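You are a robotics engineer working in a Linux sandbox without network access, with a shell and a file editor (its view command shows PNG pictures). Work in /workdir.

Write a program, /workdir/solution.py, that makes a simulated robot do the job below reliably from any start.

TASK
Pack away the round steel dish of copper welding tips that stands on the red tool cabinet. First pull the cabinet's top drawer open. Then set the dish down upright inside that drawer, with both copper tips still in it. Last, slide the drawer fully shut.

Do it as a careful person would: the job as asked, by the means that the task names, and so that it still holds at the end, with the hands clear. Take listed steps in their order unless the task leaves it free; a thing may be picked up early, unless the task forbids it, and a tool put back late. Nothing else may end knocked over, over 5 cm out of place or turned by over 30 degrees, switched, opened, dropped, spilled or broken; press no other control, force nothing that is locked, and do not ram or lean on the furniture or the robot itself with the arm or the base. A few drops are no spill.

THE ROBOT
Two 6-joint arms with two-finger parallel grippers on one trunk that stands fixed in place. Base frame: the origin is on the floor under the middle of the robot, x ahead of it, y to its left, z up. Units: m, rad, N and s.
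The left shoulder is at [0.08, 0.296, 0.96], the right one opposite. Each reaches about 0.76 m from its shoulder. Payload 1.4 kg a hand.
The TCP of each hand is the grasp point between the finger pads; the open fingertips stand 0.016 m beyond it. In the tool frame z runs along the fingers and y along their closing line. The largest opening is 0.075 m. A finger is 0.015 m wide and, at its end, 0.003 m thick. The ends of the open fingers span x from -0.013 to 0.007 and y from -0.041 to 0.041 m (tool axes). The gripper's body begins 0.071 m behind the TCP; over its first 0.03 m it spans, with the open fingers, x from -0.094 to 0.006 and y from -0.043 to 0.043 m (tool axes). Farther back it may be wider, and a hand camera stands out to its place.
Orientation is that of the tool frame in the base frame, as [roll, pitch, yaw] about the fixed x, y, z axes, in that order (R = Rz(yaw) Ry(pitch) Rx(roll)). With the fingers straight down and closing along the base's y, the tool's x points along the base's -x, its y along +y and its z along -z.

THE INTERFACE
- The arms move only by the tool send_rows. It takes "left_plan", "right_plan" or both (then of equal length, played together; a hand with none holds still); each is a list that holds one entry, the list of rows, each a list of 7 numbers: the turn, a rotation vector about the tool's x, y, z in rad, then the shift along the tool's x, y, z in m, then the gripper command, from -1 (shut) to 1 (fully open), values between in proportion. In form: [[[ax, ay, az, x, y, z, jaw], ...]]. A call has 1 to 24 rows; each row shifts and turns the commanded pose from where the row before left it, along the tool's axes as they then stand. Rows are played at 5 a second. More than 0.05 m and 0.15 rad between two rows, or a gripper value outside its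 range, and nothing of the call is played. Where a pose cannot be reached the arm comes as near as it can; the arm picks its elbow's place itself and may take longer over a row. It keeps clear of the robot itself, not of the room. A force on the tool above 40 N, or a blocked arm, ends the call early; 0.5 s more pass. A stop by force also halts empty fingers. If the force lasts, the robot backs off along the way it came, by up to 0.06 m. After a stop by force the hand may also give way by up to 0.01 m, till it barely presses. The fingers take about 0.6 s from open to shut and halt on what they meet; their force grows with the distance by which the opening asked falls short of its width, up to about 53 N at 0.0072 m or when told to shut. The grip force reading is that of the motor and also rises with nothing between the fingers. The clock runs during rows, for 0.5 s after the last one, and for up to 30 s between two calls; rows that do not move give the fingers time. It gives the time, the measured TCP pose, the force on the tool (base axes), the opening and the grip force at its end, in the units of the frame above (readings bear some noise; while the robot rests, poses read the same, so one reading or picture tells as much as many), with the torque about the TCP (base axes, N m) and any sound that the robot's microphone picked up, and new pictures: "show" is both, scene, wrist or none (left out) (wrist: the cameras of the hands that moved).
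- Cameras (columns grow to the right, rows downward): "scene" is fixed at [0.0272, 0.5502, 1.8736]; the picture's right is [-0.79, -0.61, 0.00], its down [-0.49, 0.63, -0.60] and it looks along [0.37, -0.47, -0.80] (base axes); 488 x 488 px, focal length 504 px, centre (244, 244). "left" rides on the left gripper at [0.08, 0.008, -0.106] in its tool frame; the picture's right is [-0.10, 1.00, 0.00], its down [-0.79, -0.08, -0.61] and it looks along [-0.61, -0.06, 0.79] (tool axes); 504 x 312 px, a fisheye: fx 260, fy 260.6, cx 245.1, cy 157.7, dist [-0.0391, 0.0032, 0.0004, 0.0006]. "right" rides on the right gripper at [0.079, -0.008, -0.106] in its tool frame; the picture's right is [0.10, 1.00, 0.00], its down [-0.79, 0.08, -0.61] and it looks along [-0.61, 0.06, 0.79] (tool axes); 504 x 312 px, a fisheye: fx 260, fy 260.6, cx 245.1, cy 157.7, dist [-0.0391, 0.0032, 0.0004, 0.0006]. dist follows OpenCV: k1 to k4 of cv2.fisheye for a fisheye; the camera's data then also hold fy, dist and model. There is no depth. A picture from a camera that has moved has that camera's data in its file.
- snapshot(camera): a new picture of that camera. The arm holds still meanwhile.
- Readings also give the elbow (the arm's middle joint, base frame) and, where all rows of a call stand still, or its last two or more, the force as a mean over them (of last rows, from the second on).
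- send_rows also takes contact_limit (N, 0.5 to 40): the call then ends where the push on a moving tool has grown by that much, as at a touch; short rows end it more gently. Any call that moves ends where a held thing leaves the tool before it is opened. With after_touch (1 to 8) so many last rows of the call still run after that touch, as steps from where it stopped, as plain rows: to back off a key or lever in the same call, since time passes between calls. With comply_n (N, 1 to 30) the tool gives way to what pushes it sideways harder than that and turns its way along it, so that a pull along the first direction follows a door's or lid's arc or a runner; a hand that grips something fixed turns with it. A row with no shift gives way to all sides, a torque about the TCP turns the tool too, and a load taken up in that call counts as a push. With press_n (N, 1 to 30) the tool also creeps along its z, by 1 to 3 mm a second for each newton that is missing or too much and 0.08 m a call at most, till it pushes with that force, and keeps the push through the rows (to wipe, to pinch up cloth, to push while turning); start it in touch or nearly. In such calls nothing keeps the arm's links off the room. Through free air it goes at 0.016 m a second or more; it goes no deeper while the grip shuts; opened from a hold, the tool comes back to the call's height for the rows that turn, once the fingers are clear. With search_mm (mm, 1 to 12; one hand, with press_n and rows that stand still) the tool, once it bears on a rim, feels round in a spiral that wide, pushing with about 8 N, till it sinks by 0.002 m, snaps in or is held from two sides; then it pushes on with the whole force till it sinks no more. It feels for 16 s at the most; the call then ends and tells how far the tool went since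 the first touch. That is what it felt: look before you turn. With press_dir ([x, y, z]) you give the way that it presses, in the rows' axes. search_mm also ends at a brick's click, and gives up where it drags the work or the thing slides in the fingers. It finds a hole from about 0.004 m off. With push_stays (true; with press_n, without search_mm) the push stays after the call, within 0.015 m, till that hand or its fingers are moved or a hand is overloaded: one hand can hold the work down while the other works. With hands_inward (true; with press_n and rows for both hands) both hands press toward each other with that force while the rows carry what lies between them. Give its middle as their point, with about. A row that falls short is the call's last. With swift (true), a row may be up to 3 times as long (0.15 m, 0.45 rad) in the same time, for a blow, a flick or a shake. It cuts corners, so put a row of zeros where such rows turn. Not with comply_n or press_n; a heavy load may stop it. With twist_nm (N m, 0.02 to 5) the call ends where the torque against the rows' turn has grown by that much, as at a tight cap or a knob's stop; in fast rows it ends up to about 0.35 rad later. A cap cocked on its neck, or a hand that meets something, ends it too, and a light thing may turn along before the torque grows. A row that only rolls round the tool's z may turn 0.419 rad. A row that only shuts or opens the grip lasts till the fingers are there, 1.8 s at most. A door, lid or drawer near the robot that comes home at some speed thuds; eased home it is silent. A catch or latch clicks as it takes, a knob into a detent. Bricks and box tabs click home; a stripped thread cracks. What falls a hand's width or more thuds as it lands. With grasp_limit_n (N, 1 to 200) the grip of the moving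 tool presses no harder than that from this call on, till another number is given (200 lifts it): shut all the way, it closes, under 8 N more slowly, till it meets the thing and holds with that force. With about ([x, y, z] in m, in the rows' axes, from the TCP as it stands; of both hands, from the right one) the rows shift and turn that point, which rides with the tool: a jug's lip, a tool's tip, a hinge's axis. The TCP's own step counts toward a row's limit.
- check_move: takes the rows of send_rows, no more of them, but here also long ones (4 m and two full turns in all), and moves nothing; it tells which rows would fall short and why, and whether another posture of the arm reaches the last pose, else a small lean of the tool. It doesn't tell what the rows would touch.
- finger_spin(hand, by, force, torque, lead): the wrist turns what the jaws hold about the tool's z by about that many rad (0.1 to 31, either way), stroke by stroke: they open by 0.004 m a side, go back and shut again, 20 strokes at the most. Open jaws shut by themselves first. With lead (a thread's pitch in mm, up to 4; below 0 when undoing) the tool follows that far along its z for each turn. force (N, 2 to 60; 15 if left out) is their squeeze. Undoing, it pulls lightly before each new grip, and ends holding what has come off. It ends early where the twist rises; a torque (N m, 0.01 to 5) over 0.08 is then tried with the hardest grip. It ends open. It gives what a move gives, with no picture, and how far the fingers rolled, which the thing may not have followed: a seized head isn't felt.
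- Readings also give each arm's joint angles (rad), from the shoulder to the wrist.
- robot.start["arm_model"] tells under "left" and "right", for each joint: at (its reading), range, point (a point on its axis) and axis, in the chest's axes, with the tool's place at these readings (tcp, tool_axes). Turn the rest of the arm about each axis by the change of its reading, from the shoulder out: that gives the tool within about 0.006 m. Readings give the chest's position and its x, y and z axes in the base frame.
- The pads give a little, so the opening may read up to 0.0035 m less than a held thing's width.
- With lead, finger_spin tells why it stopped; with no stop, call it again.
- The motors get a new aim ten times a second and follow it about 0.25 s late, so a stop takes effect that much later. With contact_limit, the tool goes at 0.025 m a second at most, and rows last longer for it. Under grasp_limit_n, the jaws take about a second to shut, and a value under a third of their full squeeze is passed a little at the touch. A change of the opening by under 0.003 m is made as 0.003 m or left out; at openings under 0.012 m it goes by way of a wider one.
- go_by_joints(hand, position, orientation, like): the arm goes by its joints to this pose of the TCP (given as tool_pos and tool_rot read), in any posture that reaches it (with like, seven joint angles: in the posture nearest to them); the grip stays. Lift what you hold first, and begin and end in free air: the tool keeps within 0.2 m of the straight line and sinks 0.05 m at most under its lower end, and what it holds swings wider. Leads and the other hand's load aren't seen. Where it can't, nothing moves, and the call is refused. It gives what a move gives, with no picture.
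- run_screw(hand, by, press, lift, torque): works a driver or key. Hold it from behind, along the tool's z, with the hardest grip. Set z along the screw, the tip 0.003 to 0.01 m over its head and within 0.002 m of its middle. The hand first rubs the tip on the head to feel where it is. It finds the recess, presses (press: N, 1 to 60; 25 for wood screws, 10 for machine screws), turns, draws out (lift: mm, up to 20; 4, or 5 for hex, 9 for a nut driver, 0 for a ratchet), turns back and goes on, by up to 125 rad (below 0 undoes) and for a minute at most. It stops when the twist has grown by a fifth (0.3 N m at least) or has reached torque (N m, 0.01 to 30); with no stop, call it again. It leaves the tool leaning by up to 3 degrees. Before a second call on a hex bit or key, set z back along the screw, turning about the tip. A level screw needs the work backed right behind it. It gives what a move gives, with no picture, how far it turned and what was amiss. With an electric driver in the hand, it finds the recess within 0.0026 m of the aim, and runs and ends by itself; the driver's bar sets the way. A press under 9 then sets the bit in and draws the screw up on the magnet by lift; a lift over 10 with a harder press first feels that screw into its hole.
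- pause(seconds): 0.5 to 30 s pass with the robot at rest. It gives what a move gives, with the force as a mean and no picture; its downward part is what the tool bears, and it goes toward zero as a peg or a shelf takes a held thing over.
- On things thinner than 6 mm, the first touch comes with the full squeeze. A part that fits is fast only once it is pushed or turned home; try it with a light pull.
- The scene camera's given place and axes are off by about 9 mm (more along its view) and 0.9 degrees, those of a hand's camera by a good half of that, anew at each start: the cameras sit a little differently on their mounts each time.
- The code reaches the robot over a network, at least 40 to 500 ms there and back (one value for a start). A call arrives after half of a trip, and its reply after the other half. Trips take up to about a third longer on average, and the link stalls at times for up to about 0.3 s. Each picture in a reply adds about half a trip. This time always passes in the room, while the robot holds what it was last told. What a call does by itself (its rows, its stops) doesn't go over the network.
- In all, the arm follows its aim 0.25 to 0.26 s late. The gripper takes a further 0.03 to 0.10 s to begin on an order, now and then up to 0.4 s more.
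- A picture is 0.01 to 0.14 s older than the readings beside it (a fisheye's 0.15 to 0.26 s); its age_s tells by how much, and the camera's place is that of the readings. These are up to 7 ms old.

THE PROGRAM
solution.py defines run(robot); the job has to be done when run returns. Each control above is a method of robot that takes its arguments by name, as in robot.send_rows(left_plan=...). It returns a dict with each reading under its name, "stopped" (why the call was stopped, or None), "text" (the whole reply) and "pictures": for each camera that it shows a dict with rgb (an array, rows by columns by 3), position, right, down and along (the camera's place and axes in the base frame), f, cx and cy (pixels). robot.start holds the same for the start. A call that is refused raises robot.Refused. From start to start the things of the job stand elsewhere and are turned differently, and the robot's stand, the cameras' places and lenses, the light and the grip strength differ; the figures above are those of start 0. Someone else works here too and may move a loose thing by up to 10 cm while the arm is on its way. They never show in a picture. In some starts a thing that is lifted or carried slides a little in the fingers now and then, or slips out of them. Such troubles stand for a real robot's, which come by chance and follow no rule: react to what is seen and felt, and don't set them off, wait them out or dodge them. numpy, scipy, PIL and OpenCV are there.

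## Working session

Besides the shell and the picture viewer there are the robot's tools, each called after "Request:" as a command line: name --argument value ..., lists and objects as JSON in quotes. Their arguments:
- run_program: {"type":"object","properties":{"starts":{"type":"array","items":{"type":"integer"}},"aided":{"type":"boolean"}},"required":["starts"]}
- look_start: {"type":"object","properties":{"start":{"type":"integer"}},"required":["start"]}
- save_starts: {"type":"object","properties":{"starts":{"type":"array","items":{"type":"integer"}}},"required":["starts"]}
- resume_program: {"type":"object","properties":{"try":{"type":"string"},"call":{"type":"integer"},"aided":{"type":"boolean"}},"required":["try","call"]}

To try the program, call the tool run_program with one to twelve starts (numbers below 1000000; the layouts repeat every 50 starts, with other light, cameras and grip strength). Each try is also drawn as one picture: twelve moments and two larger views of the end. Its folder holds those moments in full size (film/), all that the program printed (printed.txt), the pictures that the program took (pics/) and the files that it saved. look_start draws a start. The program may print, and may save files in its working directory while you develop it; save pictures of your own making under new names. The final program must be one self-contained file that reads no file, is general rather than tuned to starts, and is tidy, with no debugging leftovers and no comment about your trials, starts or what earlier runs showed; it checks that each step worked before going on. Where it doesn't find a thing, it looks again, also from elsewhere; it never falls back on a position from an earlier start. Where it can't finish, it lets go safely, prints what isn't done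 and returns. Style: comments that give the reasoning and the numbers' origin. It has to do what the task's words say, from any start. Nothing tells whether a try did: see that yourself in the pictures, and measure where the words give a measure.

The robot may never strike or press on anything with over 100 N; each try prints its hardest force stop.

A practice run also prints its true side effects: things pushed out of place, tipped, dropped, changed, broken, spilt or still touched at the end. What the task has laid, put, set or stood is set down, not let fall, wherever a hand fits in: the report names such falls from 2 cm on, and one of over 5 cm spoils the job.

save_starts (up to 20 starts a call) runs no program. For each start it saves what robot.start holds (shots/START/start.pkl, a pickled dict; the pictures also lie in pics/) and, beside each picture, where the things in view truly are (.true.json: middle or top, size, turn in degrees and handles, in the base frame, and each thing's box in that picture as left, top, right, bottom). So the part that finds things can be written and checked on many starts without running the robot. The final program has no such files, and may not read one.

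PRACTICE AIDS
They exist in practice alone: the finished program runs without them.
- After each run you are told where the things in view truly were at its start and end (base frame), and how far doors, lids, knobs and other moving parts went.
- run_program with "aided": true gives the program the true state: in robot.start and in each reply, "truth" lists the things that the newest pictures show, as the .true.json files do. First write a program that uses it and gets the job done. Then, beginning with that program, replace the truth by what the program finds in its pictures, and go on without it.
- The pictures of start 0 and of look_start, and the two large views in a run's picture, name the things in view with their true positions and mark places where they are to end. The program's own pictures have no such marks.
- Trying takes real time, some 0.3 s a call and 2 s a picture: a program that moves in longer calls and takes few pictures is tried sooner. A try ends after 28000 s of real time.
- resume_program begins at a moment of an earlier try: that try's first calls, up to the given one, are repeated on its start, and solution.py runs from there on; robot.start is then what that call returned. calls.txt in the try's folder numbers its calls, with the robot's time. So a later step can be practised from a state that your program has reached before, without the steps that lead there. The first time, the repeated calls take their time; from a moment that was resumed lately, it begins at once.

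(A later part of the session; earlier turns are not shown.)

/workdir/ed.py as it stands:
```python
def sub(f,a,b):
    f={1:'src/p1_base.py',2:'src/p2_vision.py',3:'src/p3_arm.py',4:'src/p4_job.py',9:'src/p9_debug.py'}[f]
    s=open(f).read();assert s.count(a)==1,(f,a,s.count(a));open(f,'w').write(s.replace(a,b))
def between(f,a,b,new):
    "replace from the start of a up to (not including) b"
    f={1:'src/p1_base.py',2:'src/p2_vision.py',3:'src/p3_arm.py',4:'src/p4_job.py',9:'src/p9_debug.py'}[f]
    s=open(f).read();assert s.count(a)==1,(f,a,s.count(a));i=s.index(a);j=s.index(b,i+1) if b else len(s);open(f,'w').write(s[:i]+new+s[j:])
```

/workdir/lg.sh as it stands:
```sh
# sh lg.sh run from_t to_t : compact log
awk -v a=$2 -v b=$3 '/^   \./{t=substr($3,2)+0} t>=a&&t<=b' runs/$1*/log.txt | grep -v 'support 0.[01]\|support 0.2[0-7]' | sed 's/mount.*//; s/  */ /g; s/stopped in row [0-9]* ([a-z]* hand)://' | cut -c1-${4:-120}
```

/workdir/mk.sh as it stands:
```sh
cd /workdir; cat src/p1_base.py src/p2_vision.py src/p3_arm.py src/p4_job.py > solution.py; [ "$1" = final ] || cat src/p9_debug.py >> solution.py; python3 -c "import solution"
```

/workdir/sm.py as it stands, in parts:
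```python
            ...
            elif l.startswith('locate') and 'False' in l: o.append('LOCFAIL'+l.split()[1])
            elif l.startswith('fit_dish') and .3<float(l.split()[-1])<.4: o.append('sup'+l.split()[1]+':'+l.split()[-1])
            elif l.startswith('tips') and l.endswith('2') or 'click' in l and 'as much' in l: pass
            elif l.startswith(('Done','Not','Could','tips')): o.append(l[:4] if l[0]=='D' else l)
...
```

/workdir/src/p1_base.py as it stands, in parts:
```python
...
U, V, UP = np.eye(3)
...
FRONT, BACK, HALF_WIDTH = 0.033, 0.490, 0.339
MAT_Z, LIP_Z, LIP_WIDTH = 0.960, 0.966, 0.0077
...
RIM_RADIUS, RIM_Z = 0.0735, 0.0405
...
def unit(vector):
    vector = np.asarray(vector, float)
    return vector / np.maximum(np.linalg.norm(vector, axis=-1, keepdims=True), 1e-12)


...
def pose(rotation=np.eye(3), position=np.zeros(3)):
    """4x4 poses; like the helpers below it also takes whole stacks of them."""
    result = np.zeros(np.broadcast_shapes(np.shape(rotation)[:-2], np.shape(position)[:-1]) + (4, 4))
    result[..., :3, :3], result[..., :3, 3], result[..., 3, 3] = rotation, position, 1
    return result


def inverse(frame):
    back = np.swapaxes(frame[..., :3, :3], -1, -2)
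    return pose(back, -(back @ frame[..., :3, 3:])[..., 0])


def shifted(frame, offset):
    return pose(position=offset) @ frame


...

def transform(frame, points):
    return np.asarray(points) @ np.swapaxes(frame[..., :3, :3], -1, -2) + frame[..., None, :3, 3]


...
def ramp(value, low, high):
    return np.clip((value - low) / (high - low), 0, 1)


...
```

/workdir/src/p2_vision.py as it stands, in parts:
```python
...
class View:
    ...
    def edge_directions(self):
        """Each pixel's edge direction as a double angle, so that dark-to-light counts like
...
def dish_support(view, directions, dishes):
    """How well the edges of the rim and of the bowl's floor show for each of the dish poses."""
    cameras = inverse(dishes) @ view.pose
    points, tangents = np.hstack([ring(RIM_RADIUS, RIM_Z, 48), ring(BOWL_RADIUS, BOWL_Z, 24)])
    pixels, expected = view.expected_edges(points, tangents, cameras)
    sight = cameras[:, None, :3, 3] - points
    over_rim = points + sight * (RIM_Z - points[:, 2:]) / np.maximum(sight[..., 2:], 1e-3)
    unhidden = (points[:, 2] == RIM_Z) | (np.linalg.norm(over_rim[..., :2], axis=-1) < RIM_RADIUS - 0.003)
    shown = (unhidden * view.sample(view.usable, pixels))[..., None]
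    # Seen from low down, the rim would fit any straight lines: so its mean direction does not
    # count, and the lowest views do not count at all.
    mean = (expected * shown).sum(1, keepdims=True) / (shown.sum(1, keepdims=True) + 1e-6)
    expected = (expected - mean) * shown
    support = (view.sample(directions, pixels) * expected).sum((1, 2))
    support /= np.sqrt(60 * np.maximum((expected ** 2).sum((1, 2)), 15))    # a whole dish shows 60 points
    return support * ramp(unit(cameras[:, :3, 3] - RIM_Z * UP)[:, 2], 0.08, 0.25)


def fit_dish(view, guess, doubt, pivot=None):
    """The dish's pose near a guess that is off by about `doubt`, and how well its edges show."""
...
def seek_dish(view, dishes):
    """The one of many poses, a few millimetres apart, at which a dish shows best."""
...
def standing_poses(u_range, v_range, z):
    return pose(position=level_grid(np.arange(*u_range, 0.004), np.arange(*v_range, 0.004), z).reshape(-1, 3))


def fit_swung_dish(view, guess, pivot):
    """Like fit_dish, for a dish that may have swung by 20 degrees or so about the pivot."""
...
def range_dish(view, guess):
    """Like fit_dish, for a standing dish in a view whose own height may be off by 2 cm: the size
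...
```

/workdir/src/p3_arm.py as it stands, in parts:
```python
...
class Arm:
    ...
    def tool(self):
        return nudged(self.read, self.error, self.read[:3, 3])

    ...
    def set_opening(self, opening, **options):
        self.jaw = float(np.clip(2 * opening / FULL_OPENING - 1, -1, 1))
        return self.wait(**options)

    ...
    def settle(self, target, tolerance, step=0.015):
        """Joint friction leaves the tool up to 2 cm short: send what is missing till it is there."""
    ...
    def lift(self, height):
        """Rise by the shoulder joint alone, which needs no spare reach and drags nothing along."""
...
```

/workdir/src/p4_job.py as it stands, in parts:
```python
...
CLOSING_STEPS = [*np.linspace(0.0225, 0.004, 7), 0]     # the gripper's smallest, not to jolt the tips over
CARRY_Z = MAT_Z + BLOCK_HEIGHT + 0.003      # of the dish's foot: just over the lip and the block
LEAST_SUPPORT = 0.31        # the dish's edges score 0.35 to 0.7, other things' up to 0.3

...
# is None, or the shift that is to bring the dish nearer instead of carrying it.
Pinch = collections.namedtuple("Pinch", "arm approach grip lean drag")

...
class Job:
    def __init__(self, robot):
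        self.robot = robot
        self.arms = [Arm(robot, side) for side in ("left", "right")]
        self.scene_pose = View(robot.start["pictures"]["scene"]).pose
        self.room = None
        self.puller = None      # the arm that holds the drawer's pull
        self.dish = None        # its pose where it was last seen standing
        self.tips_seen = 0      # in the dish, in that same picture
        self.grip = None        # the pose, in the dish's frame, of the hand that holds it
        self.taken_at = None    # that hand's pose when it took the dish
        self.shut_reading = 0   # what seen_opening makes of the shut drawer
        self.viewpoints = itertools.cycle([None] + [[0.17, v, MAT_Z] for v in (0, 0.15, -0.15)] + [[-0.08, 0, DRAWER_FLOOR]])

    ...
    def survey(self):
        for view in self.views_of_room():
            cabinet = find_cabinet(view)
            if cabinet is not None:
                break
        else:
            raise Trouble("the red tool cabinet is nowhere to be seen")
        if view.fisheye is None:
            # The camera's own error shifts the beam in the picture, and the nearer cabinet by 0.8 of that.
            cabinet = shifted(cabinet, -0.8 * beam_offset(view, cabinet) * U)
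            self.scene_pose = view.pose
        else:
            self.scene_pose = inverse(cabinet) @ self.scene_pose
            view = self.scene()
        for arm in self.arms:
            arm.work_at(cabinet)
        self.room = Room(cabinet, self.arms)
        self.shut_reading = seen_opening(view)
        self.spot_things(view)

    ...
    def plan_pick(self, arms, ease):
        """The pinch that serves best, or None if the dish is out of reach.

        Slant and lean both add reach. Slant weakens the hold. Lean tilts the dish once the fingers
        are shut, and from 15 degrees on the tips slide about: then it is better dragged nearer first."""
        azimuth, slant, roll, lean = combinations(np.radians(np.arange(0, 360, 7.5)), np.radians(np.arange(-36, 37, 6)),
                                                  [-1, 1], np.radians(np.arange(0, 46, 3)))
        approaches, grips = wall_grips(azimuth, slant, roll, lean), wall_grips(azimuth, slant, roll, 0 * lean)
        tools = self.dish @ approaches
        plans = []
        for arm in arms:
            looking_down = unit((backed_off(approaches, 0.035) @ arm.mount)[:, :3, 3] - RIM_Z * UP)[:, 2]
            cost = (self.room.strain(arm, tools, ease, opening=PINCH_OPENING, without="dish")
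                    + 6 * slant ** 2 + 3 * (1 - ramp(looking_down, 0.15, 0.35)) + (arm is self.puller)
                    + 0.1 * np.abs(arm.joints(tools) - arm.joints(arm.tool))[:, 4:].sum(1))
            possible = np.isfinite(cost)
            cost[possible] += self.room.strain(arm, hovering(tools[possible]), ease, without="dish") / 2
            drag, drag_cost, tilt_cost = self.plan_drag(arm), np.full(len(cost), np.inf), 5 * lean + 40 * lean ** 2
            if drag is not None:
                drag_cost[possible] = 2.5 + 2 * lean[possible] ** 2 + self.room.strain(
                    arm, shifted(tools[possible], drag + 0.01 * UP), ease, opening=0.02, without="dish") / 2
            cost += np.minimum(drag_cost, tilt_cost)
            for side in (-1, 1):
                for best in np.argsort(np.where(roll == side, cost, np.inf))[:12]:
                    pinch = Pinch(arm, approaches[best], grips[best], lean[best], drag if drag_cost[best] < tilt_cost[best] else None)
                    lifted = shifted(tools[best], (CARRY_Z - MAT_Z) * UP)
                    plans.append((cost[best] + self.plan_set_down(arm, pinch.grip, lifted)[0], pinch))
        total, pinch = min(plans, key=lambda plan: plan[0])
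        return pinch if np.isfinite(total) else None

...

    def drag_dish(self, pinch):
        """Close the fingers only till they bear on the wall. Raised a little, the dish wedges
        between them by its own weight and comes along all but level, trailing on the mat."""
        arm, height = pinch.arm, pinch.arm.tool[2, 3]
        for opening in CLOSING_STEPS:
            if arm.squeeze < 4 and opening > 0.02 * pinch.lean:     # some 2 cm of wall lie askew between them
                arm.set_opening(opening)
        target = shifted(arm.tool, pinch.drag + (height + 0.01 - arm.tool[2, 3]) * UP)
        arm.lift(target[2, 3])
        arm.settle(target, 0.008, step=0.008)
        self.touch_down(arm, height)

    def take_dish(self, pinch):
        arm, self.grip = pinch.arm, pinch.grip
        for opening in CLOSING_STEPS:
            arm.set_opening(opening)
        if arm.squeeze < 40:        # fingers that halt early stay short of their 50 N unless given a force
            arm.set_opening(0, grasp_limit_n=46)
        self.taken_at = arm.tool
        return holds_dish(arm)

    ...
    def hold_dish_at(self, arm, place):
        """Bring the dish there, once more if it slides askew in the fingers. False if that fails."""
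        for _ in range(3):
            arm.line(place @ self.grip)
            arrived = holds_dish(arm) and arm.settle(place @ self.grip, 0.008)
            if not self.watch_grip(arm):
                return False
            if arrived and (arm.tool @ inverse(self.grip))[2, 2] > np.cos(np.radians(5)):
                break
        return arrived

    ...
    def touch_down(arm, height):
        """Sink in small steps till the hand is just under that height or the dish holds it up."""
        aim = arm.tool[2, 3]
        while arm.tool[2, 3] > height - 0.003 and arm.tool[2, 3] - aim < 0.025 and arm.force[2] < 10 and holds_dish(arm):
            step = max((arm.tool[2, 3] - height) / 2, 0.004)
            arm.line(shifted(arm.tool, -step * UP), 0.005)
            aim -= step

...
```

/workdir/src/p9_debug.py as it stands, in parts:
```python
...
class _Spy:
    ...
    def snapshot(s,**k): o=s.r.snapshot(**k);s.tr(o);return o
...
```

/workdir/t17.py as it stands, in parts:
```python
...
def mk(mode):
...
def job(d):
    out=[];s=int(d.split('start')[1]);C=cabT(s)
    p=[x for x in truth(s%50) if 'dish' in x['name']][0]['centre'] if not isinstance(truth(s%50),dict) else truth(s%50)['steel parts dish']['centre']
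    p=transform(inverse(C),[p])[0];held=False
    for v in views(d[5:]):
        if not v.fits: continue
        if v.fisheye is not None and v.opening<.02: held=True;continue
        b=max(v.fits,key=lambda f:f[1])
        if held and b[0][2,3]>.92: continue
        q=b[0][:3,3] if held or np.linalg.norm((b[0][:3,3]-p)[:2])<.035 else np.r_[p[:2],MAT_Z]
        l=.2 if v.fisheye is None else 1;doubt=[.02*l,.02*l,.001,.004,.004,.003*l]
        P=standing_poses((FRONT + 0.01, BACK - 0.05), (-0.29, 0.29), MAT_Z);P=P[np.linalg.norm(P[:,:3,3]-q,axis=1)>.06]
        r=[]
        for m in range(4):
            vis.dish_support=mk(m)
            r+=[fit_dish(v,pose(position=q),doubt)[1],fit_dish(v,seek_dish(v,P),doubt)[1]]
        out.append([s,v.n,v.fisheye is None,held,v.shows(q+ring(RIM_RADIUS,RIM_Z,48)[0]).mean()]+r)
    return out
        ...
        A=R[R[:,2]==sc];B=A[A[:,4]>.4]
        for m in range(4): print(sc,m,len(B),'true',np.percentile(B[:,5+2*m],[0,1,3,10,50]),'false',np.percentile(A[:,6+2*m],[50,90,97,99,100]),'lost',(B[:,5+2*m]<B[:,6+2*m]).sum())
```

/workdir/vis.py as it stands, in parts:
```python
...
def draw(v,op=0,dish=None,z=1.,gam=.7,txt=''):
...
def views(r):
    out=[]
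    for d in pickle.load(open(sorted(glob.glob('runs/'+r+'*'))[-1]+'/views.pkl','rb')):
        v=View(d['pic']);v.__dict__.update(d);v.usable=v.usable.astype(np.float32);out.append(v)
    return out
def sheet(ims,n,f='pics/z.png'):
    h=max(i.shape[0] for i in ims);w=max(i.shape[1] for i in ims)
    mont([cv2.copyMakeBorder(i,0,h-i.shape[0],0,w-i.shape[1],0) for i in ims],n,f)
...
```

```bash
cd /workdir && sh lg.sh 038_start150 45 75 130; echo; sh lg.sh 038_start150 165 190 130 | grep -v 'fit_dish\|tips#'
```

```text
 . l t45 d [ 12 -15 -53] at [ 101 16 1015] F [-4 4 0] w28.2 g0 sl 20 
 . l t46 d [0 0 0] at [ 101 16 1015] F [-1 2 0] w28.2 g0 sl 19 
TRUTH open 0.2708 dish [158 -49 981] 0 tip [158 -30 977] 0 tip [158 -69 977] 0
locate #9 left True 107 rot [-4.8 -0.5 1.7] pos [ 6 -7 10] 
fit_dish #9 [159 -57 959] tilt [-0.5 -0.5] support 0.52
fit_dish #9 [159 -57 959] tilt [-0.5 -0.4] support 0.52
tips#9:2
 . l t48 d [0 0 0] at [ 101 10 1015] F [-2 3 -1] w28.2 g0 sl 20 
 . l t49 d [ 9 -18 -23] at [109 -7 988] F [-10 10 -3] w28.2 g0 sl 13 
 . l t50 d [ 2 -1 3] at [111 -9 990] F [1 0 0] w28.2 g0 sl 13 
 . l t51 d [0 0 0] at [111 -10 990] F [-1 1 -1] w22.1 g0 sl 13 
 . l t52 d [0 0 0] at [111 -10 990] F [-2 2 -2] w19.2 g0 sl 13 
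 . l t54 d [0 0 0] at [111 -9 990] F [-3 2 0] w16.0 g0 sl 13 
 . l t54 d [0 0 0] at [110 -9 991] F [-3 4 -1] w13.1 g0 sl 12 
 . l t55 d [0 0 0] at [109 -7 988] F [0 0 1] w8.6 g4 sl 13 
 . l t57 d [-1 1 31] at [ 109 -5 1000] F [ 6 -8 1] w13.4 g0 sl 13 
 . l t60 d [-63 92 1] at [ 47 82 1011] F [ 4 -5 1] w10.2 g0 sl 61 
 . l t61 d [ -1 6 -10] at [ 45 87 1005] F [0 0 0] w10.2 g0 sl 62 
 . l t62 d [ 0 0 -7] at [ 45 88 1002] F [ 0 -2 2] w10.2 g0 sl 62 
 . l t63 d [ 0 0 -6] at [ 44 89 995] F [0 0 1] w10.2 g0 sl 62 
 . l t64 d [ 0 0 -4] at [ 44 89 993] F [ 1 -3 3] w10.2 g0 sl 62 
 . l t65 d [ 0 0 -4] at [ 44 89 989] F [ 0 -1 2] w10.2 g0 sl 62 
 . l t66 d [ 0 0 -4] at [ 44 89 986] F [ 1 -2 3] w10.2 g0 sl 62 
RELEASE
TRUTH open 0.2715 dish [157 -49 981] 0 tip [158 -29 977] 0 tip [156 -68 977] 0
 . l t67 d [0 0 0] at [ 46 87 988] F [-1 0 0] w28.2 g0 sl 62 
 . l t68 d [-25 33 75] at [ 21 120 1048] F [ 0 -1 -2] w28.2 g0 sl 63 
 . l t69 d [ 0 0 15] at [ 20 121 1062] F [ 0 -1 -3] w28.2 g0 sl 64 
 . l t70 d [0 0 0] at [ 21 121 1063] F [ 0 0 -1] w74.6 g0 sl 64 
 . l t71 d [0 0 0] at [ 21 121 1063] F [ 0 -1 -2] w74.6 g0 sl 64 
TRUTH open 0.2716 dish [157 -49 981] 0 tip [158 -29 977] 0 tip [156 -68 977] 0
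locate #10 left True 157 rot [-4.6 -0.5 1.4] pos [ 6 -12 11] 
fit_dish #10 [156 -60 959] tilt [-0.7 0.1] support 0.40
fit_dish #10 [156 -60 959] tilt [-0.8 0.1] support 0.40
tips#10:2
plan_pick ('left', 'r68.5 z32.9 az134 flare42.0 twist-5.0 slant-1.5 roll1', 'DRAG[-61 105]')
 . l t75 d [ 59 -99 3] at [ 78 19 1083] F [-5 8 -4] w74.6 g0 sl 14 

 . l t165 d [0 0 0] at [ 64 21 1015] F [ 0 -2 2] w28.5 g0 sl 45 
 . l t166 d [ 15 -17 -24] at [ 77 6 987] F [-7 9 -4] w28.5 g0 sl 37 
 . l t167 d [ 2 -2 4] at [ 80 3 992] F [ 1 -3 2] w28.5 g0 sl 35 
 . l t168 d [0 0 0] at [ 80 2 992] F [ 0 -1 2] w22.4 g0 sl 36 
 . l t169 d [0 0 0] at [ 80 3 991] F [-1 0 0] w19.5 g0 sl 36 
 . l t170 d [0 0 0] at [ 80 4 991] F [-3 3 0] w16.3 g0 sl 36 
 . l t172 d [0 0 0] at [ 79 4 990] F [ 1 -1 1] w13.4 g0 sl 37 
 . l t174 d [0 0 0] at [ 80 0 991] F [ 0 -1 0] w10.9 g2 sl 37 [' the held thing left the tool; the commanded pose is now the measu
 . l t175 d [-1 1 29] at [ 77 4 1002] F [ 1 1 -2] w9.9 g0 sl 36 
 . l t178 d [-29 81 1] at [ 49 84 1012] F [ 4 -6 4] w9.9 g0 sl 60 
 . l t179 d [ 0 1 -9] at [ 48 85 1008] F [ 3 -3 2] w9.9 g0 sl 61 
 . l t180 d [ 0 0 -8] at [ 48 85 1003] F [ 1 -1 3] w9.9 g0 sl 61 
 . l t181 d [ 0 0 -5] at [ 48 86 999] F [ 1 -4 2] w9.9 g0 sl 61 
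 . l t182 d [ 0 0 -4] at [ 48 86 994] F [ 2 -1 2] w9.9 g0 sl 61 
 . l t182 d [ 0 0 -4] at [ 48 86 992] F [0 0 2] w9.9 g0 sl 61 
 . l t183 d [ 0 0 -4] at [ 49 86 988] F [ 1 -4 2] w9.9 g0 sl 61 
RELEASE
TRUTH open 0.2731 dish [131 -30 981] 0 tip [133 -13 977] 0 tip [129 -47 977] 0
 . l t184 d [0 0 0] at [ 48 86 986] F [-1 0 1] w28.2 g0 sl 61 
 . l t186 d [-29 28 75] at [ 21 114 1049] F [ 1 -2 -2] w28.2 g0 sl 61 
 . l t187 d [-2 -1 12] at [ 19 114 1060] F [ 3 -3 -1] w28.2 g0 sl 60 
 . l t188 d [0 0 0] at [ 19 114 1062] F [ 2 -2 1] w74.9 g0 sl 60 
 . l t189 d [0 0 0] at [ 19 114 1062] F [ 1 -2 1] w74.9 g0 sl 60 
locate #22 left True 168 rot [-5. -1.1 1.7] pos [ 8 -15 8] 
plan_pick ('left', 'r68.5 z33.2 az142 flare39.0 twist-5.2 slant4.2 roll1', 'DRAG[-33 92]')
```

```bash
cd /workdir && python3 - <<'E'
from vis import *
A=views('038_start150');B=views('038_start151')
sel=[A[8],A[9],A[22],B[7],B[9],B[13]]
sheet([draw(v,v.op,max(v.fits,key=lambda f:f[1])[0] if v.fits else None,1,txt='#%d'%v.n) for v in sel],3)
E
```

```text
(no output)
```

View /workdir/pics/z.png

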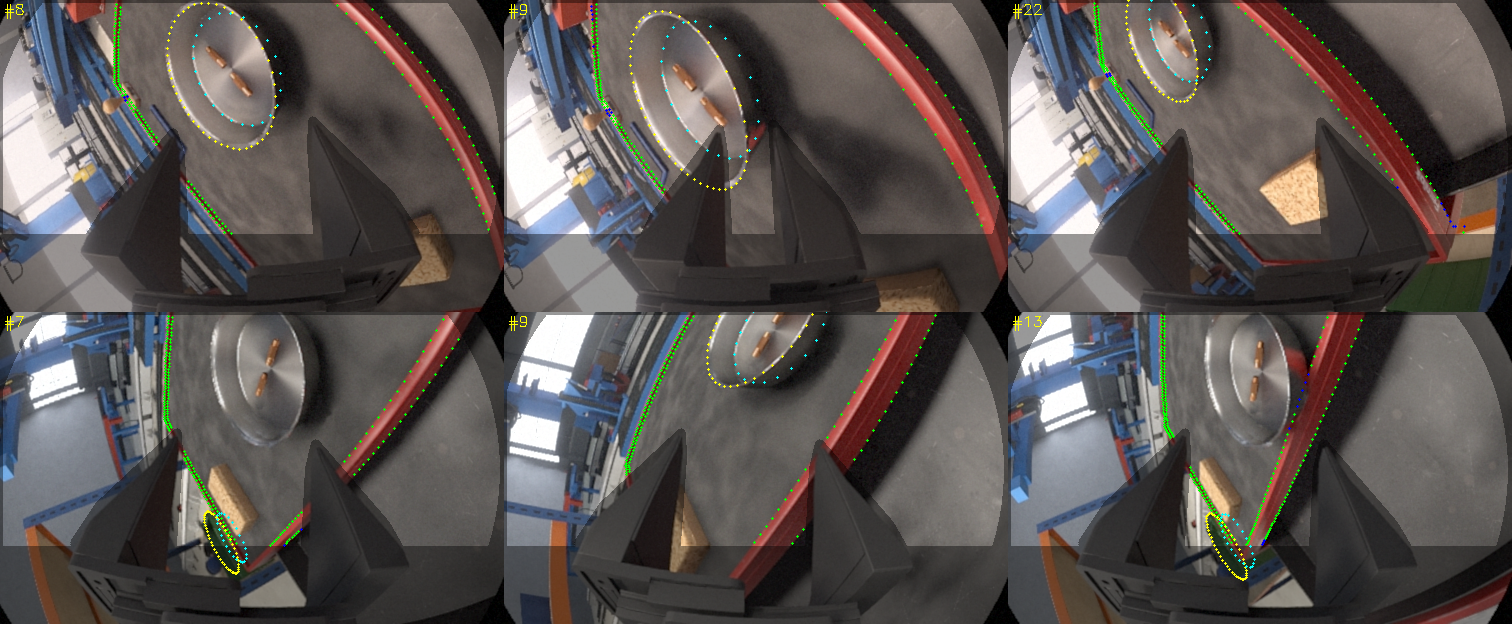

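```bash
cd /workdir && grep "TRUTH\|fit_dish #\(7\|13\) " runs/038_start151/log.txt | cut -c1-70 | head -14; python3 - <<'E'
from vis import *
B=views('038_start151');ims=[]
for n,p in ((7,(.156,-.05)),(13,(.10,-.07))):
    v=B[n];P=standing_poses((p[0]-.04,p[0]+.04),(p[1]-.04,p[1]+.04),MAT_Z)
    d,s=fit_dish(v,seek_dish(v,P),[.02,.02,.001,.004,.004,.003]);r,s2=range_dish(v,pose(position=d[:3,3]));print(d[:3,3]*1e3,s,r[:3,3]*1e3,s2)
    e=np.linalg.norm(v.edge_directions(),axis=2)
    ims+=[draw(v,None,d,3)[:480,540:1020],cv2.cvtColor(cv2.resize((e*255).astype(np.uint8),None,fx=3,fy=3),cv2.COLOR_GRAY2BGR)[:480,540:1020]]
sheet(ims,4)
E
```

```text
TRUTH open 0.0000 dish [156 -50 981] 0  tip [156 -70 977] 0  tip [156 
TRUTH open 0.0000 dish [156 -50 981] 0  tip [156 -30 977] 0  tip [156 
TRUTH open 0.2670 dish [156 -50 981] 0  tip [156 -30 977] 0  tip [156 
TRUTH open 0.2671 dish [156 -50 981] 0  tip [156 -70 977] 0  tip [156 
fit_dish #7 [ 94 287 962] tilt [-0.   0.4] support 0.31
fit_dish #7 [ -13 -153  853] tilt [ 0.4 -0. ] support 0.16
fit_dish #7 [118 349 945] tilt [ 0.3 -0.3] support 0.32
TRUTH open 0.2671 dish [156 -50 981] 0  tip [156 -30 977] 0  tip [156 
TRUTH open 0.2671 dish [156 -50 981] 0  tip [156 -70 977] 0  tip [156 
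TRUTH open 0.2671 dish [ 91 -68 982] 1  tip [ 91 -88 978] 1  tip [ 91 
TRUTH open 0.2671 dish [ 96 -70 981] 0  tip [ 99 -89 977] 0  tip [ 96 
fit_dish #13 [ 63 286 960] tilt [-0.2 -0.3] support 0.31
fit_dish #13 [ 16 164 851] tilt [0.4 0.3] support 0.17
fit_dish #13 [ 63 287 960] tilt [ 0.1 -0.5] support 0.31
[155.4 -50.  960.5] 0.4075139613186452 [152.1 -54.9 964.2] 0.41538590931871094
[ 96.9 -62.1 959.3] 0.41472661145797657 [ 94.8 -63.  960.5] 0.4073496215578957
```

View /workdir/pics/z.png

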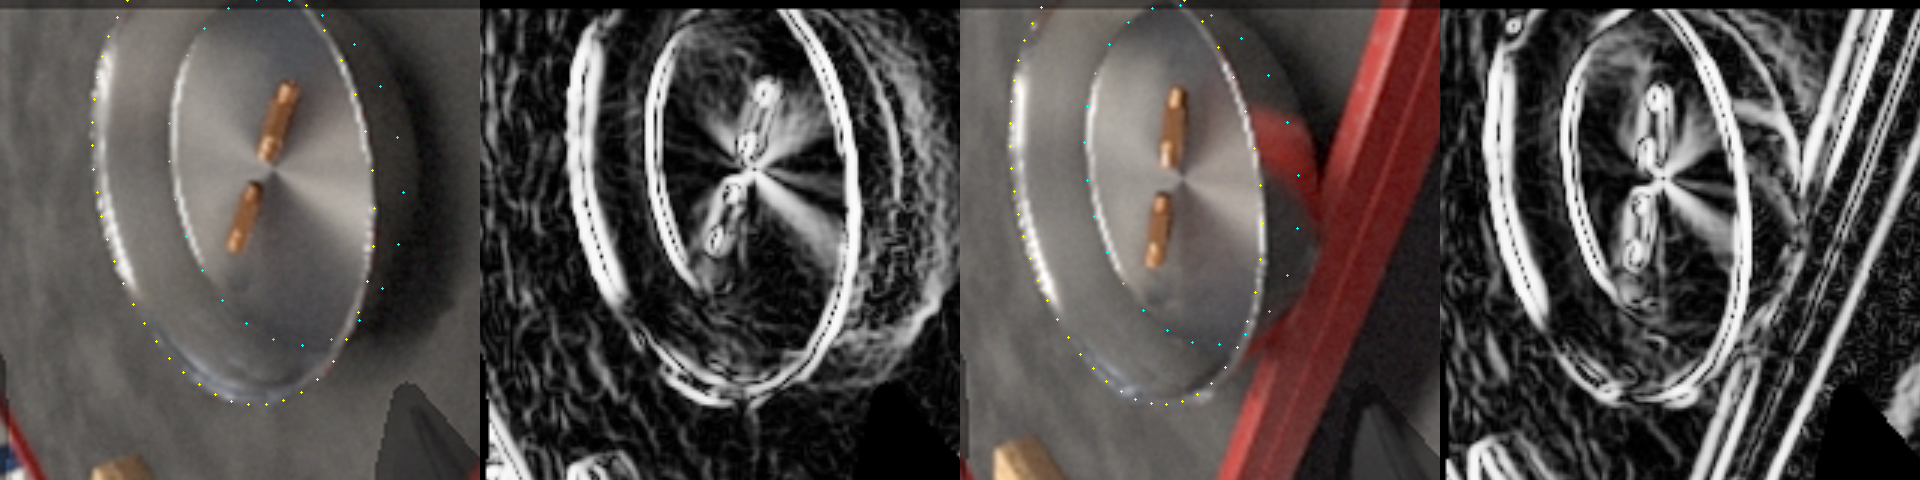

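```bash
cd /workdir && python3 - <<'E'
from ed import *
sub(2,'''    # Seen from low down, the rim would fit any straight lines: so its mean direction does not
    # count, and the lowest views do not count at all.
''','''    # A thin ellipse would fit any straight lines: so its mean direction does not count, and one
    # under 45 pixels wide counts for less.
''')
sub(2,'''    return support * ramp(unit(cameras[:, :3, 3] - RIM_Z * UP)[:, 2], 0.08, 0.25)
''','''    eye = cameras[:, :3, 3] - RIM_Z * UP
    return support * ramp(2 * RIM_RADIUS * view.focal[0] * eye[:, 2] / (eye ** 2).sum(1), 5, 45)
''')
between(4,'    def drag_dish','    def take_dish','''    def drag_dish(self, pinch):
        """Close the fingers only till the dish starts to tilt. Raised a little, it wedges between
        them by its own weight and comes along all but level."""
        arm, height = pinch.arm, pinch.arm.tool[2, 3]
        for opening in CLOSING_STEPS:
            arm.set_opening(opening)
            if opening < 0.018 and tilt(fit_swung_dish(arm.snapshot(), self.dish, arm.tool[:3, 3])[0]) > np.radians(7):
                break
        target = shifted(arm.tool, pinch.drag + (height + 0.008 - arm.tool[2, 3]) * UP)
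        arm.lift(target[2, 3])
        arm.settle(target, 0.008, step=0.008)
        self.touch_down(arm, height)

''')
sub(4,'''(arm.tool @ inverse(self.grip))[2, 2] > np.cos(np.radians(5))''','''tilt(arm.tool @ inverse(self.grip)) < np.radians(5)''')
sub(1,'''def transform(frame''','''def tilt(frame):
    return np.arccos(min(frame[2, 2], 1))


def transform(frame''')
sub(4,'"arm approach grip lean drag"','"arm approach grip drag"')
sub(4,'grips[best], lean[best], drag if','grips[best], drag if')
sub(4,'''            if drag is not None:
''','''            if drag is not None and self.drags_left:
''')
sub(4,'''        self.touch_down(arm, height)

    def take_dish''','''        self.touch_down(arm, height)
        self.drags_left -= 1

    def take_dish''')
sub(4,'''        self.shut_reading = 0 ''','''        self.drags_left = 2     # after so many the dish is taken from wherever it stands
        self.shut_reading = 0 ''')
E
sh mk.sh; python3 - <<'E'
s=open('t17.py').read()
s=s.replace("for m in range(4):\n            vis.dish_support=mk(m)","for m in range(1):").replace("for m in range(4): print","for m in range(1): print")
s=s.replace("r+=[fit_dish(v,pose(position=q),doubt)[1],fit_dish(v,seek_dish(v,P),doubt)[1]]","r+=[fit_dish(v,pose(position=q),doubt)[1],fit_dish(v,seek_dish(v,P),doubt)[1],held or np.linalg.norm(seek_dish(v,standing_poses((FRONT + 0.01, BACK - 0.05), (-0.29, 0.29), MAT_Z))[:3,3]-q)<.03]")
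s+="    np.set_printoptions(suppress=True);print(R[(R[:,5]<.38)|(R[:,6]>.27)|(R[:,7]==0)])\n"
open('t17.py','w').write(s)
E
OMP_NUM_THREADS=1 python3 t17.py 024 031 034
```

```text
0 0 152 true [0.24 0.28 0.33 0.43 0.58] false [0.13 0.22 0.23 0.26 0.27] lost 0
1 0 33 true [0.2  0.24 0.3  0.33 0.58] false [0.2  0.24 0.25 0.25 0.26] lost 0
[[107.    15.     0.     1.     0.98   0.32   0.18   1.  ]
 [124.     3.     1.     0.     1.     0.36   0.17   1.  ]
 [131.     3.     1.     0.     1.     0.35   0.16   1.  ]
 [133.     3.     1.     0.     1.     0.31   0.16   1.  ]
 [151.     3.     1.     0.     1.     0.32   0.2    1.  ]
 [151.     6.     0.     0.     0.58   0.34   0.19   1.  ]
 [151.     7.     1.     0.     1.     0.33   0.23   1.  ]
 [151.     8.     0.     0.     0.62   0.33   0.15   1.  ]
 [151.     9.     0.     0.     0.6    0.34   0.19   1.  ]
 [151.    10.     0.     0.     0.65   0.24   0.1    1.  ]
 [151.    11.     0.     0.     0.62   0.33   0.2    1.  ]
 [151.    12.     0.     0.     0.6    0.36   0.2    1.  ]
 [151.    13.     0.     0.     0.65   0.29   0.16   1.  ]
 [151.    14.     0.     0.     0.65   0.27   0.14   1.  ]
 [151.    15.     0.     0.     0.6    0.32   0.17   1.  ]
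 [151.    16.     0.     0.     0.    -0.     0.15   0.  ]
 [151.    18.     0.     0.     0.    -0.     0.21   0.  ]
 [151.    19.     0.     0.     0.71   0.37   0.13   1.  ]
 [151.    22.     0.     0.     0.81   0.36   0.11   1.  ]
 [159.     3.     1.     0.     1.     0.2    0.12   1.  ]
 [163.     3.     1.     0.     1.     0.33   0.13   1.  ]]
```

```bash
cd /workdir && python3 - <<'E'
from ed import *
sub(2,'''    # A thin ellipse would fit any straight lines: so its mean direction does not count, and one
    # under 45 pixels wide counts for less.
''','''    # The mean direction does not count, or a thin ellipse would fit any straight lines.
''')
sub(2,'''    eye = cameras[:, :3, 3] - RIM_Z * UP
    return support * ramp(2 * RIM_RADIUS * view.focal[0] * eye[:, 2] / (eye ** 2).sum(1), 5, 45)
''','''    if view.fisheye is None:
        return support
    # To a hand, a far dish is a sliver against the room's clutter: under 45 pixels wide it counts for less.
    eye = cameras[:, :3, 3] - RIM_Z * UP
    return support * ramp(2 * RIM_RADIUS * view.focal[0] * eye[:, 2] / (eye ** 2).sum(1), 5, 45)
''')
sub(4,'''LEAST_SUPPORT = 0.31        # the dish's edges score 0.35 to 0.7, other things' up to 0.3''','''LEAST_SUPPORT = 0.29        # the dish's edges score 0.33 to 0.7, other things' up to 0.28''')
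E
sh mk.sh; python3 - <<'E'
from vis import *
for d in sorted(glob.glob('runs/038*')):
    print(d[-3:],[round(max(f[1] for f in v.fits),2) for v in views(d[5:]) if v.fits and v.fisheye is not None and v.opening<.02])
E
```

```text
123 [np.float64(0.43), np.float64(0.49), np.float64(0.55), np.float64(0.47)]
150 []
151 [np.float64(0.53), np.float64(0.47), np.float64(0.47), np.float64(0.5), np.float64(0.46)]
154 [np.float64(0.59), np.float64(0.61), np.float64(0.59), np.float64(0.55)]
159 [np.float64(0.46), np.float64(0.56), np.float64(0.52), np.float64(0.4)]
164 [np.float64(0.49), np.float64(0.59), np.float64(0.54), np.float64(0.48)]
```

Request:
run_program --starts '[150,201,213,217]' --aided true

```text
start 150: the program ran to its end; ended at 161 s after 119 calls; force stops 0; side effects: none; picture: runs/039_start150/film.png
truly, at the start (base frame, m): top tool cabinet drawer middle [0.708, 0.241, 0.872], slid to 0.0 (shut 0.0, open 0.375); steel parts dish middle [0.74, 0.203, 0.981], turned -45.0 degrees; sanding block middle [0.552, 0.368, 0.975], turned 45.0 degrees; second tool cabinet drawer middle [0.708, 0.241, 0.779], slid to 0.0 (shut 0.0, open 0.375); vice handle middle [0.733, -0.568, 0.928], turned to 0.0 degrees (shut 0.0, open 8640.0); new contact tip middle [0.726, 0.217, 0.977], turned -45.0 degrees
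truly, at the end (base frame, m): top tool cabinet drawer middle [0.708, 0.241, 0.872], slid to 0.0 (shut 0.0, open 0.375); steel parts dish middle [0.719, 0.25, 0.873], turned -68.0 degrees; sanding block middle [0.552, 0.368, 0.975], turned 45.0 degrees; new contact tip middle [0.706, 0.271, 0.869], turned -68.0 degrees; new contact tip middle [0.718, 0.235, 0.87], turned -69.0 degrees
truly, parts that move: top tool cabinet drawer slides from 0 (shut) to 375 (open) mm: 0 at the start, 0 to 270.1 on the way, 0 at the end; second tool cabinet drawer slides from 0 (shut) to 375 (open) mm: 0 at the start, 0 to 0 on the way, 0 at the end; vice handle turns from 0 (shut) to 8640 (open) degrees: 0 at the start, 0 to 0 on the way, 0 at the end; third tool cabinet drawer slides from 0 (shut) to 375 (open) mm: 0 at the start, 0 to 0 on the way, 0 at the end; fourth tool cabinet drawer slides from 0 (shut) to 375 (open) mm: 0 at the start, 0 to 0 on the way, 0 at the end
Done: the dish stands in the shut top drawer with both tips in it.

start 201: the program ran to its end; ended at 183 s after 118 calls; force stops 0; side effects: none; picture: runs/039_start201/film.png
truly, at the start (base frame, m): top tool cabinet drawer middle [0.821, -0.13, 0.872], slid to 0.0 (shut 0.0, open 0.375); steel parts dish middle [0.814, -0.18, 0.981], turned -90.0 degrees; vice jaw middle [0.441, -0.72, 0.912], slid to 0.0 (shut 0.0, open 0.096); new contact tip middle [0.814, -0.2, 0.977], turned -90.0 degrees; new contact tip middle [0.814, -0.16, 0.977], turned -90.0 degrees
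truly, at the end (base frame, m): top tool cabinet drawer middle [0.821, -0.13, 0.872], slid to 0.0 (shut 0.0, open 0.375); steel parts dish middle [0.835, -0.051, 0.873], turned -51.0 degrees
truly, parts that move: top tool cabinet drawer slides from 0 (shut) to 375 (open) mm: 0 at the start, 0 to 266.7 on the way, 0 at the end; vice jaw slides from 0 (shut) to 96 (open) mm: 0 at the start, 0 to 0 on the way, 0 at the end; second tool cabinet drawer slides from 0 (shut) to 375 (open) mm: 0 at the start, 0 to 0 on the way, 0 at the end; third tool cabinet drawer slides from 0 (shut) to 375 (open) mm: 0 at the start, 0 to 0 on the way, 0 at the end; fourth tool cabinet drawer slides from 0 (shut) to 375 (open) mm: 0 at the start, 0 to 0 on the way, 0 at the end
Done: the dish stands in the shut top drawer with both tips in it.

start 213: the program ran to its end; ended at 168 s after 112 calls; force stops 0; side effects: none; picture: runs/039_start213/film.png
truly, at the start (base frame, m): top tool cabinet drawer middle [0.743, 0.135, 0.872], slid to 0.0 (shut 0.0, open 0.375); steel parts dish middle [0.796, 0.117, 0.981], turned -45.0 degrees; sanding block middle [0.587, 0.262, 0.975], turned 45.0 degrees; parts bin middle [0.297, 0.579, 0.86], turned -49.0 degrees
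truly, at the end (base frame, m): top tool cabinet drawer middle [0.743, 0.135, 0.872], slid to 0.0 (shut 0.0, open 0.375); steel parts dish middle [0.737, 0.168, 0.873], turned -58.0 degrees; sanding block middle [0.587, 0.262, 0.975], turned 45.0 degrees
truly, parts that move: top tool cabinet drawer slides from 0 (shut) to 375 (open) mm: 0 at the start, 0 to 271.3 on the way, 0 at the end; second tool cabinet drawer slides from 0 (shut) to 375 (open) mm: 0 at the start, 0 to 0 on the way, 0 at the end; third tool cabinet drawer slides from 0 (shut) to 375 (open) mm: 0 at the start, 0 to 0 on the way, 0 at the end; fourth tool cabinet drawer slides from 0 (shut) to 375 (open) mm: 0 at the start, 0 to 0 on the way, 0 at the end
Done: the dish stands in the shut top drawer with both tips in it.

start 217: the program ran to its end; ended at 176 s after 118 calls; force stops 0; side effects: none; picture: runs/039_start217/film.png
truly, at the start (base frame, m): top tool cabinet drawer middle [0.814, 0.206, 0.872], slid to 0.0 (shut 0.0, open 0.375); steel parts dish middle [0.781, 0.167, 0.981], turned -45.0 degrees; parts bin middle [0.368, 0.65, 0.86], turned -49.0 degrees; sanding block middle [0.658, 0.332, 0.975], turned 45.0 degrees
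truly, at the end (base frame, m): top tool cabinet drawer middle [0.814, 0.206, 0.872], slid to 0.0 (shut 0.0, open 0.375); steel parts dish middle [0.791, 0.25, 0.873], turned -62.0 degrees; sanding block middle [0.658, 0.332, 0.975], turned 45.0 degrees
truly, parts that move: top tool cabinet drawer slides from 0 (shut) to 375 (open) mm: 0 at the start, 0 to 272.1 on the way, 0 at the end; second tool cabinet drawer slides from 0 (shut) to 375 (open) mm: 0 at the start, 0 to 0 on the way, 0 at the end; third tool cabinet drawer slides from 0 (shut) to 375 (open) mm: 0 at the start, 0 to 0 on the way, 0 at the end; fourth tool cabinet drawer slides from 0 (shut) to 375 (open) mm: 0 at the start, 0 to 0 on the way, 0 at the end
Done: the dish stands in the shut top drawer with both tips in it.
```

```bash
cd /workdir && sed -i "s/ and .3<float(l.split()\[-1\])<.4/ and .26<float(l.split()[-1])<.34/; s/or 'click' in l and 'as much' in l/or 'click' in l and 'as much' in l or 'held thing left' in l and 'd [0 0 0]' in l/" sm.py; python3 sm.py 39
```

```text
== 039_start150 119 calls
 so-0.000 
 PICK left az127 flare42 slant-1.5 roll1 DRAG[-66  95] 
 PICK left az134 flare42 slant4.5 roll1 DRAG[-64  96] 
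 PICK left az157 flare21 slant20.3 roll1  
 PICK left az157 flare21 slant20.3 roll1  held(z34.0 f22.1 s21.8) held(z35.0 f21.7 s21.2) held(z35.2 f21.7 s21.4) held(z35.3 f22.7 s22.7) so-0.000 Done
  tilts ['1', '9', '10', '1', '1', '1', '1', '1'] dish [177  -1 873] 0  tip [182  23 869] 0  tip [165 -11 870] 0
== 039_start201 118 calls
 so-0.003 
 PICK right az-158 flare57 slant-0.4 roll1 DRAG[-61 -24] 
 PICK right az-158 flare54 slant-0.6 roll1 DRAG[-61 -25] 
 PICK right az151 flare30 slant-39.1 roll-1  
 PICK right az158 flare33 slant-21.6 roll-1  held(z35.2 f22.4 s-20.9) held(z35.7 f21.9 s-21.3) held(z36.7 f21.6 s-22.0) held(z36.9 f21.1 s-21.9) held(z37.7 f21.0 s-22.0) so-0.003 Done
  tilts ['8', '7', '11', '6', '1', '1', '1', '1'] dish [-89  79 873] 0  tip [-99  97 870] 0  tip [-72  71 870] 0
== 039_start217 118 calls
 so-0.005 
 PICK left az113 flare45 slant-4.7 roll-1 DRAG[-14  69] 
 PICK left az121 flare48 slant1 roll-1 DRAG[-16  87] 
 PICK left az157 flare27 slant26.9 roll1  
 PICK left az157 flare27 slant26.9 roll1  held(z35.8 f22.5 s27.8) held(z36.7 f23.0 s28.7) held(z38.0 f22.2 s28.5) held(z37.4 f22.1 s28.0) held(z38.8 f22.6 s29.4) so-0.005 Done
  tilts ['5', '10', '10', '5', '4', '2', '2', '1', '1'] dish [-94  47 873] 0  tip [-87  67 869] 0  tip [-100   31  870] 0
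== 039_start213 112 calls
 so-0.003 
 PICK left az113 flare54 slant0.6 roll-1 DRAG[-81 109] 
 PICK left az121 flare54 slant0.6 roll-1 DRAG[-84  99] tips#9:1 tips#11:1 
 PICK left az91 flare24 slant-14.7 roll-1  sup#12:0.27 tips#12:1 
 PICK left az91 flare24 slant-20.6 roll-1  tips#13:1 tips#14:1 held(z37.0 f21.4 s-19.1) held(z37.2 f21.4 s-18.6) held(z36.4 f21.7 s-18.9) LOCFAIL#18 held(z38.2 f24.0 s-15.7) LOCFAIL#19 so-0.003 Done
  tilts ['7', '6', '4', '3', '4', '3'] dish [-89  28 873] 0  tip [-83  38 870] 0  tip [-100   11  870] 0
```

```bash
cd /workdir && python3 vis.py 039_start213 3 1 12 14 16 17 18 19; sh lg.sh 039_start213 108 150 | grep -v "tips#\|d \[0 0 0\]" | cut -c1-90
```

```text
 . l t109 d [-3 8 58] at [ 91 138 1004] F [ 1 -4 -3] w4.3 g41 sl 21 
 . l t110 d [-1 3 23] at [ 89 143 1029] F [ 2 -6 -2] w4.3 g42 sl 21 
TRUTH open 0.2706 dish [ 91 62 1022] 4 tip [ 96 72 1018] 4 tip [ 85 42 1019] 4
fit_dish #15 [ 91 71 997] tilt [-1.8 4. ] support 0.62
fit_dish #15 [ 91 72 998] tilt [-2.5 4.3] support 0.64
locate #15 left True 102 rot [ 2.2 1.2 -0.1] pos [ -8 2 -26] 
held r69.9 z37.0 az89 flare21.4 twist6.1 slant-19.1 roll-1
 . l t116 d [-166 -34 6] at [ -79 111 1038] F [ 0 6 -7] w4.3 g41 sl 32 
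 . l t116 d [-1 -2 -8] at [ -79 109 1033] F [-1 9 -8] w4.3 g41 sl 31 
TRUTH open 0.2707 dish [ -85 33 1025] 3 tip [ -78 41 1022] 3 tip [ -95 16 1021] 3
fit_dish #16 [-92 41 995] tilt [-1.3 0.1] support 0.58
fit_dish #16 [-92 40 994] tilt [-0.7 0.9] support 0.58
locate #16 left True 73 rot [ 3.9 -0.1 -1. ] pos [ 3 -2 -16] 
held r69.4 z37.2 az89 flare21.4 twist6.6 slant-18.6 roll-1
 . l t120 d [-13 3 -74] at [-78 103 960] F [ 0 -7 -2] w4.3 g40 sl 39 
 . l t121 d [-2 5 9] at [-81 110 968] F [ 1 -7 -1] w4.3 g41 sl 39 
TRUTH open 0.2708 dish [-94 37 952] 0 tip [-88 47 948] 0 tip [-105 20 948] 0
fit_dish #17 [-95 42 932] tilt [ 0.5 -0.2] support 0.59
fit_dish #17 [-95 41 931] tilt [1.1 0.2] support 0.59
locate #17 left True 31 rot [ 4.3 -0.2 -0.6] pos [ 4 -2 -17] 
held r69.2 z36.4 az90 flare21.7 twist6.7 slant-18.9 roll-1
 . l t125 d [ -1 -2 -59] at [-82 103 922] F [ 1 -1 1] w4.0 g39 sl 40 
 . l t126 d [ 0 5 -13] at [-81 106 906] F [ 0 9 -4] w4.0 g38 sl 41 
TRUTH open 0.2709 dish [-90 33 888] 4 tip [-85 44 885] 4 tip [-100 16 883] 4
fit_dish #18 [-89 38 865] tilt [-2.7 -2.4] support 0.53
fit_dish #18 [-89 39 866] tilt [-3.4 -2. ] support 0.55
locate #18 left False 23 rot [ 4.3 -0.2 -0.6] pos [ 4 -2 -17] 
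held r70.8 z38.2 az90 flare24.0 twist5.8 slant-15.7 roll-1
 . l t129 d [ 0 0 -8] at [-82 105 901] F [ 0 -3 -1] w4.0 g39 sl 41 
 . l t130 d [ 0 0 -5] at [-81 105 896] F [ 1 -5 -1] w4.0 g38 sl 41 
 . l t131 d [ 0 0 -4] at [-81 105 893] F [0 0 1] w4.0 g39 sl 41 
 . l t132 d [ 0 0 -4] at [-81 103 892] F [0 1 0] w3.7 g39 sl 41 
 . l t133 d [ 0 0 -4] at [-82 103 890] F [0 7 0] w3.7 g38 sl 41 
 . l t134 d [ 0 0 -4] at [-80 103 890] F [0 2 4] w3.7 g38 sl 41 
 . l t134 d [ 0 0 -4] at [-81 103 888] F [-1 2 3] w3.7 g38 sl 41 
 . l t135 d [ 0 0 -4] at [-81 103 887] F [-1 3 4] w3.7 g38 sl 41 
 . l t136 d [ 0 0 -4] at [-80 103 887] F [0 3 6] w3.7 g39 sl 41 
RELEASE
TRUTH open 0.2711 dish [-90 29 875] 3 tip [-84 39 872] 3 tip [-100 11 872] 3
 . l t139 d [-16 26 73] at [-93 119 946] F [ 2 1 -2] w27.8 g0 sl 44 
 . l t140 d [-2 -1 18] at [-96 116 966] F [ 1 -6 0] w27.8 g0 sl 45 
TRUTH open 0.2712 dish [-89 28 873] 0 tip [-83 38 870] 0 tip [-100 11 870] 0
locate #19 left False 26 rot [ 4.3 -0.2 -0.6] pos [ 4 -2 -17] 
fit_dish #19 [-90 34 851] tilt [ 0.5 -0.9] support 0.64
fit_dish #19 [-90 35 853] tilt [ 0.4 -0.6] support 0.70
 . l t146 d [-58 137 110] at [-152 250 1082] F [-1 -3 2] w74.5 g0 sl 45 
```

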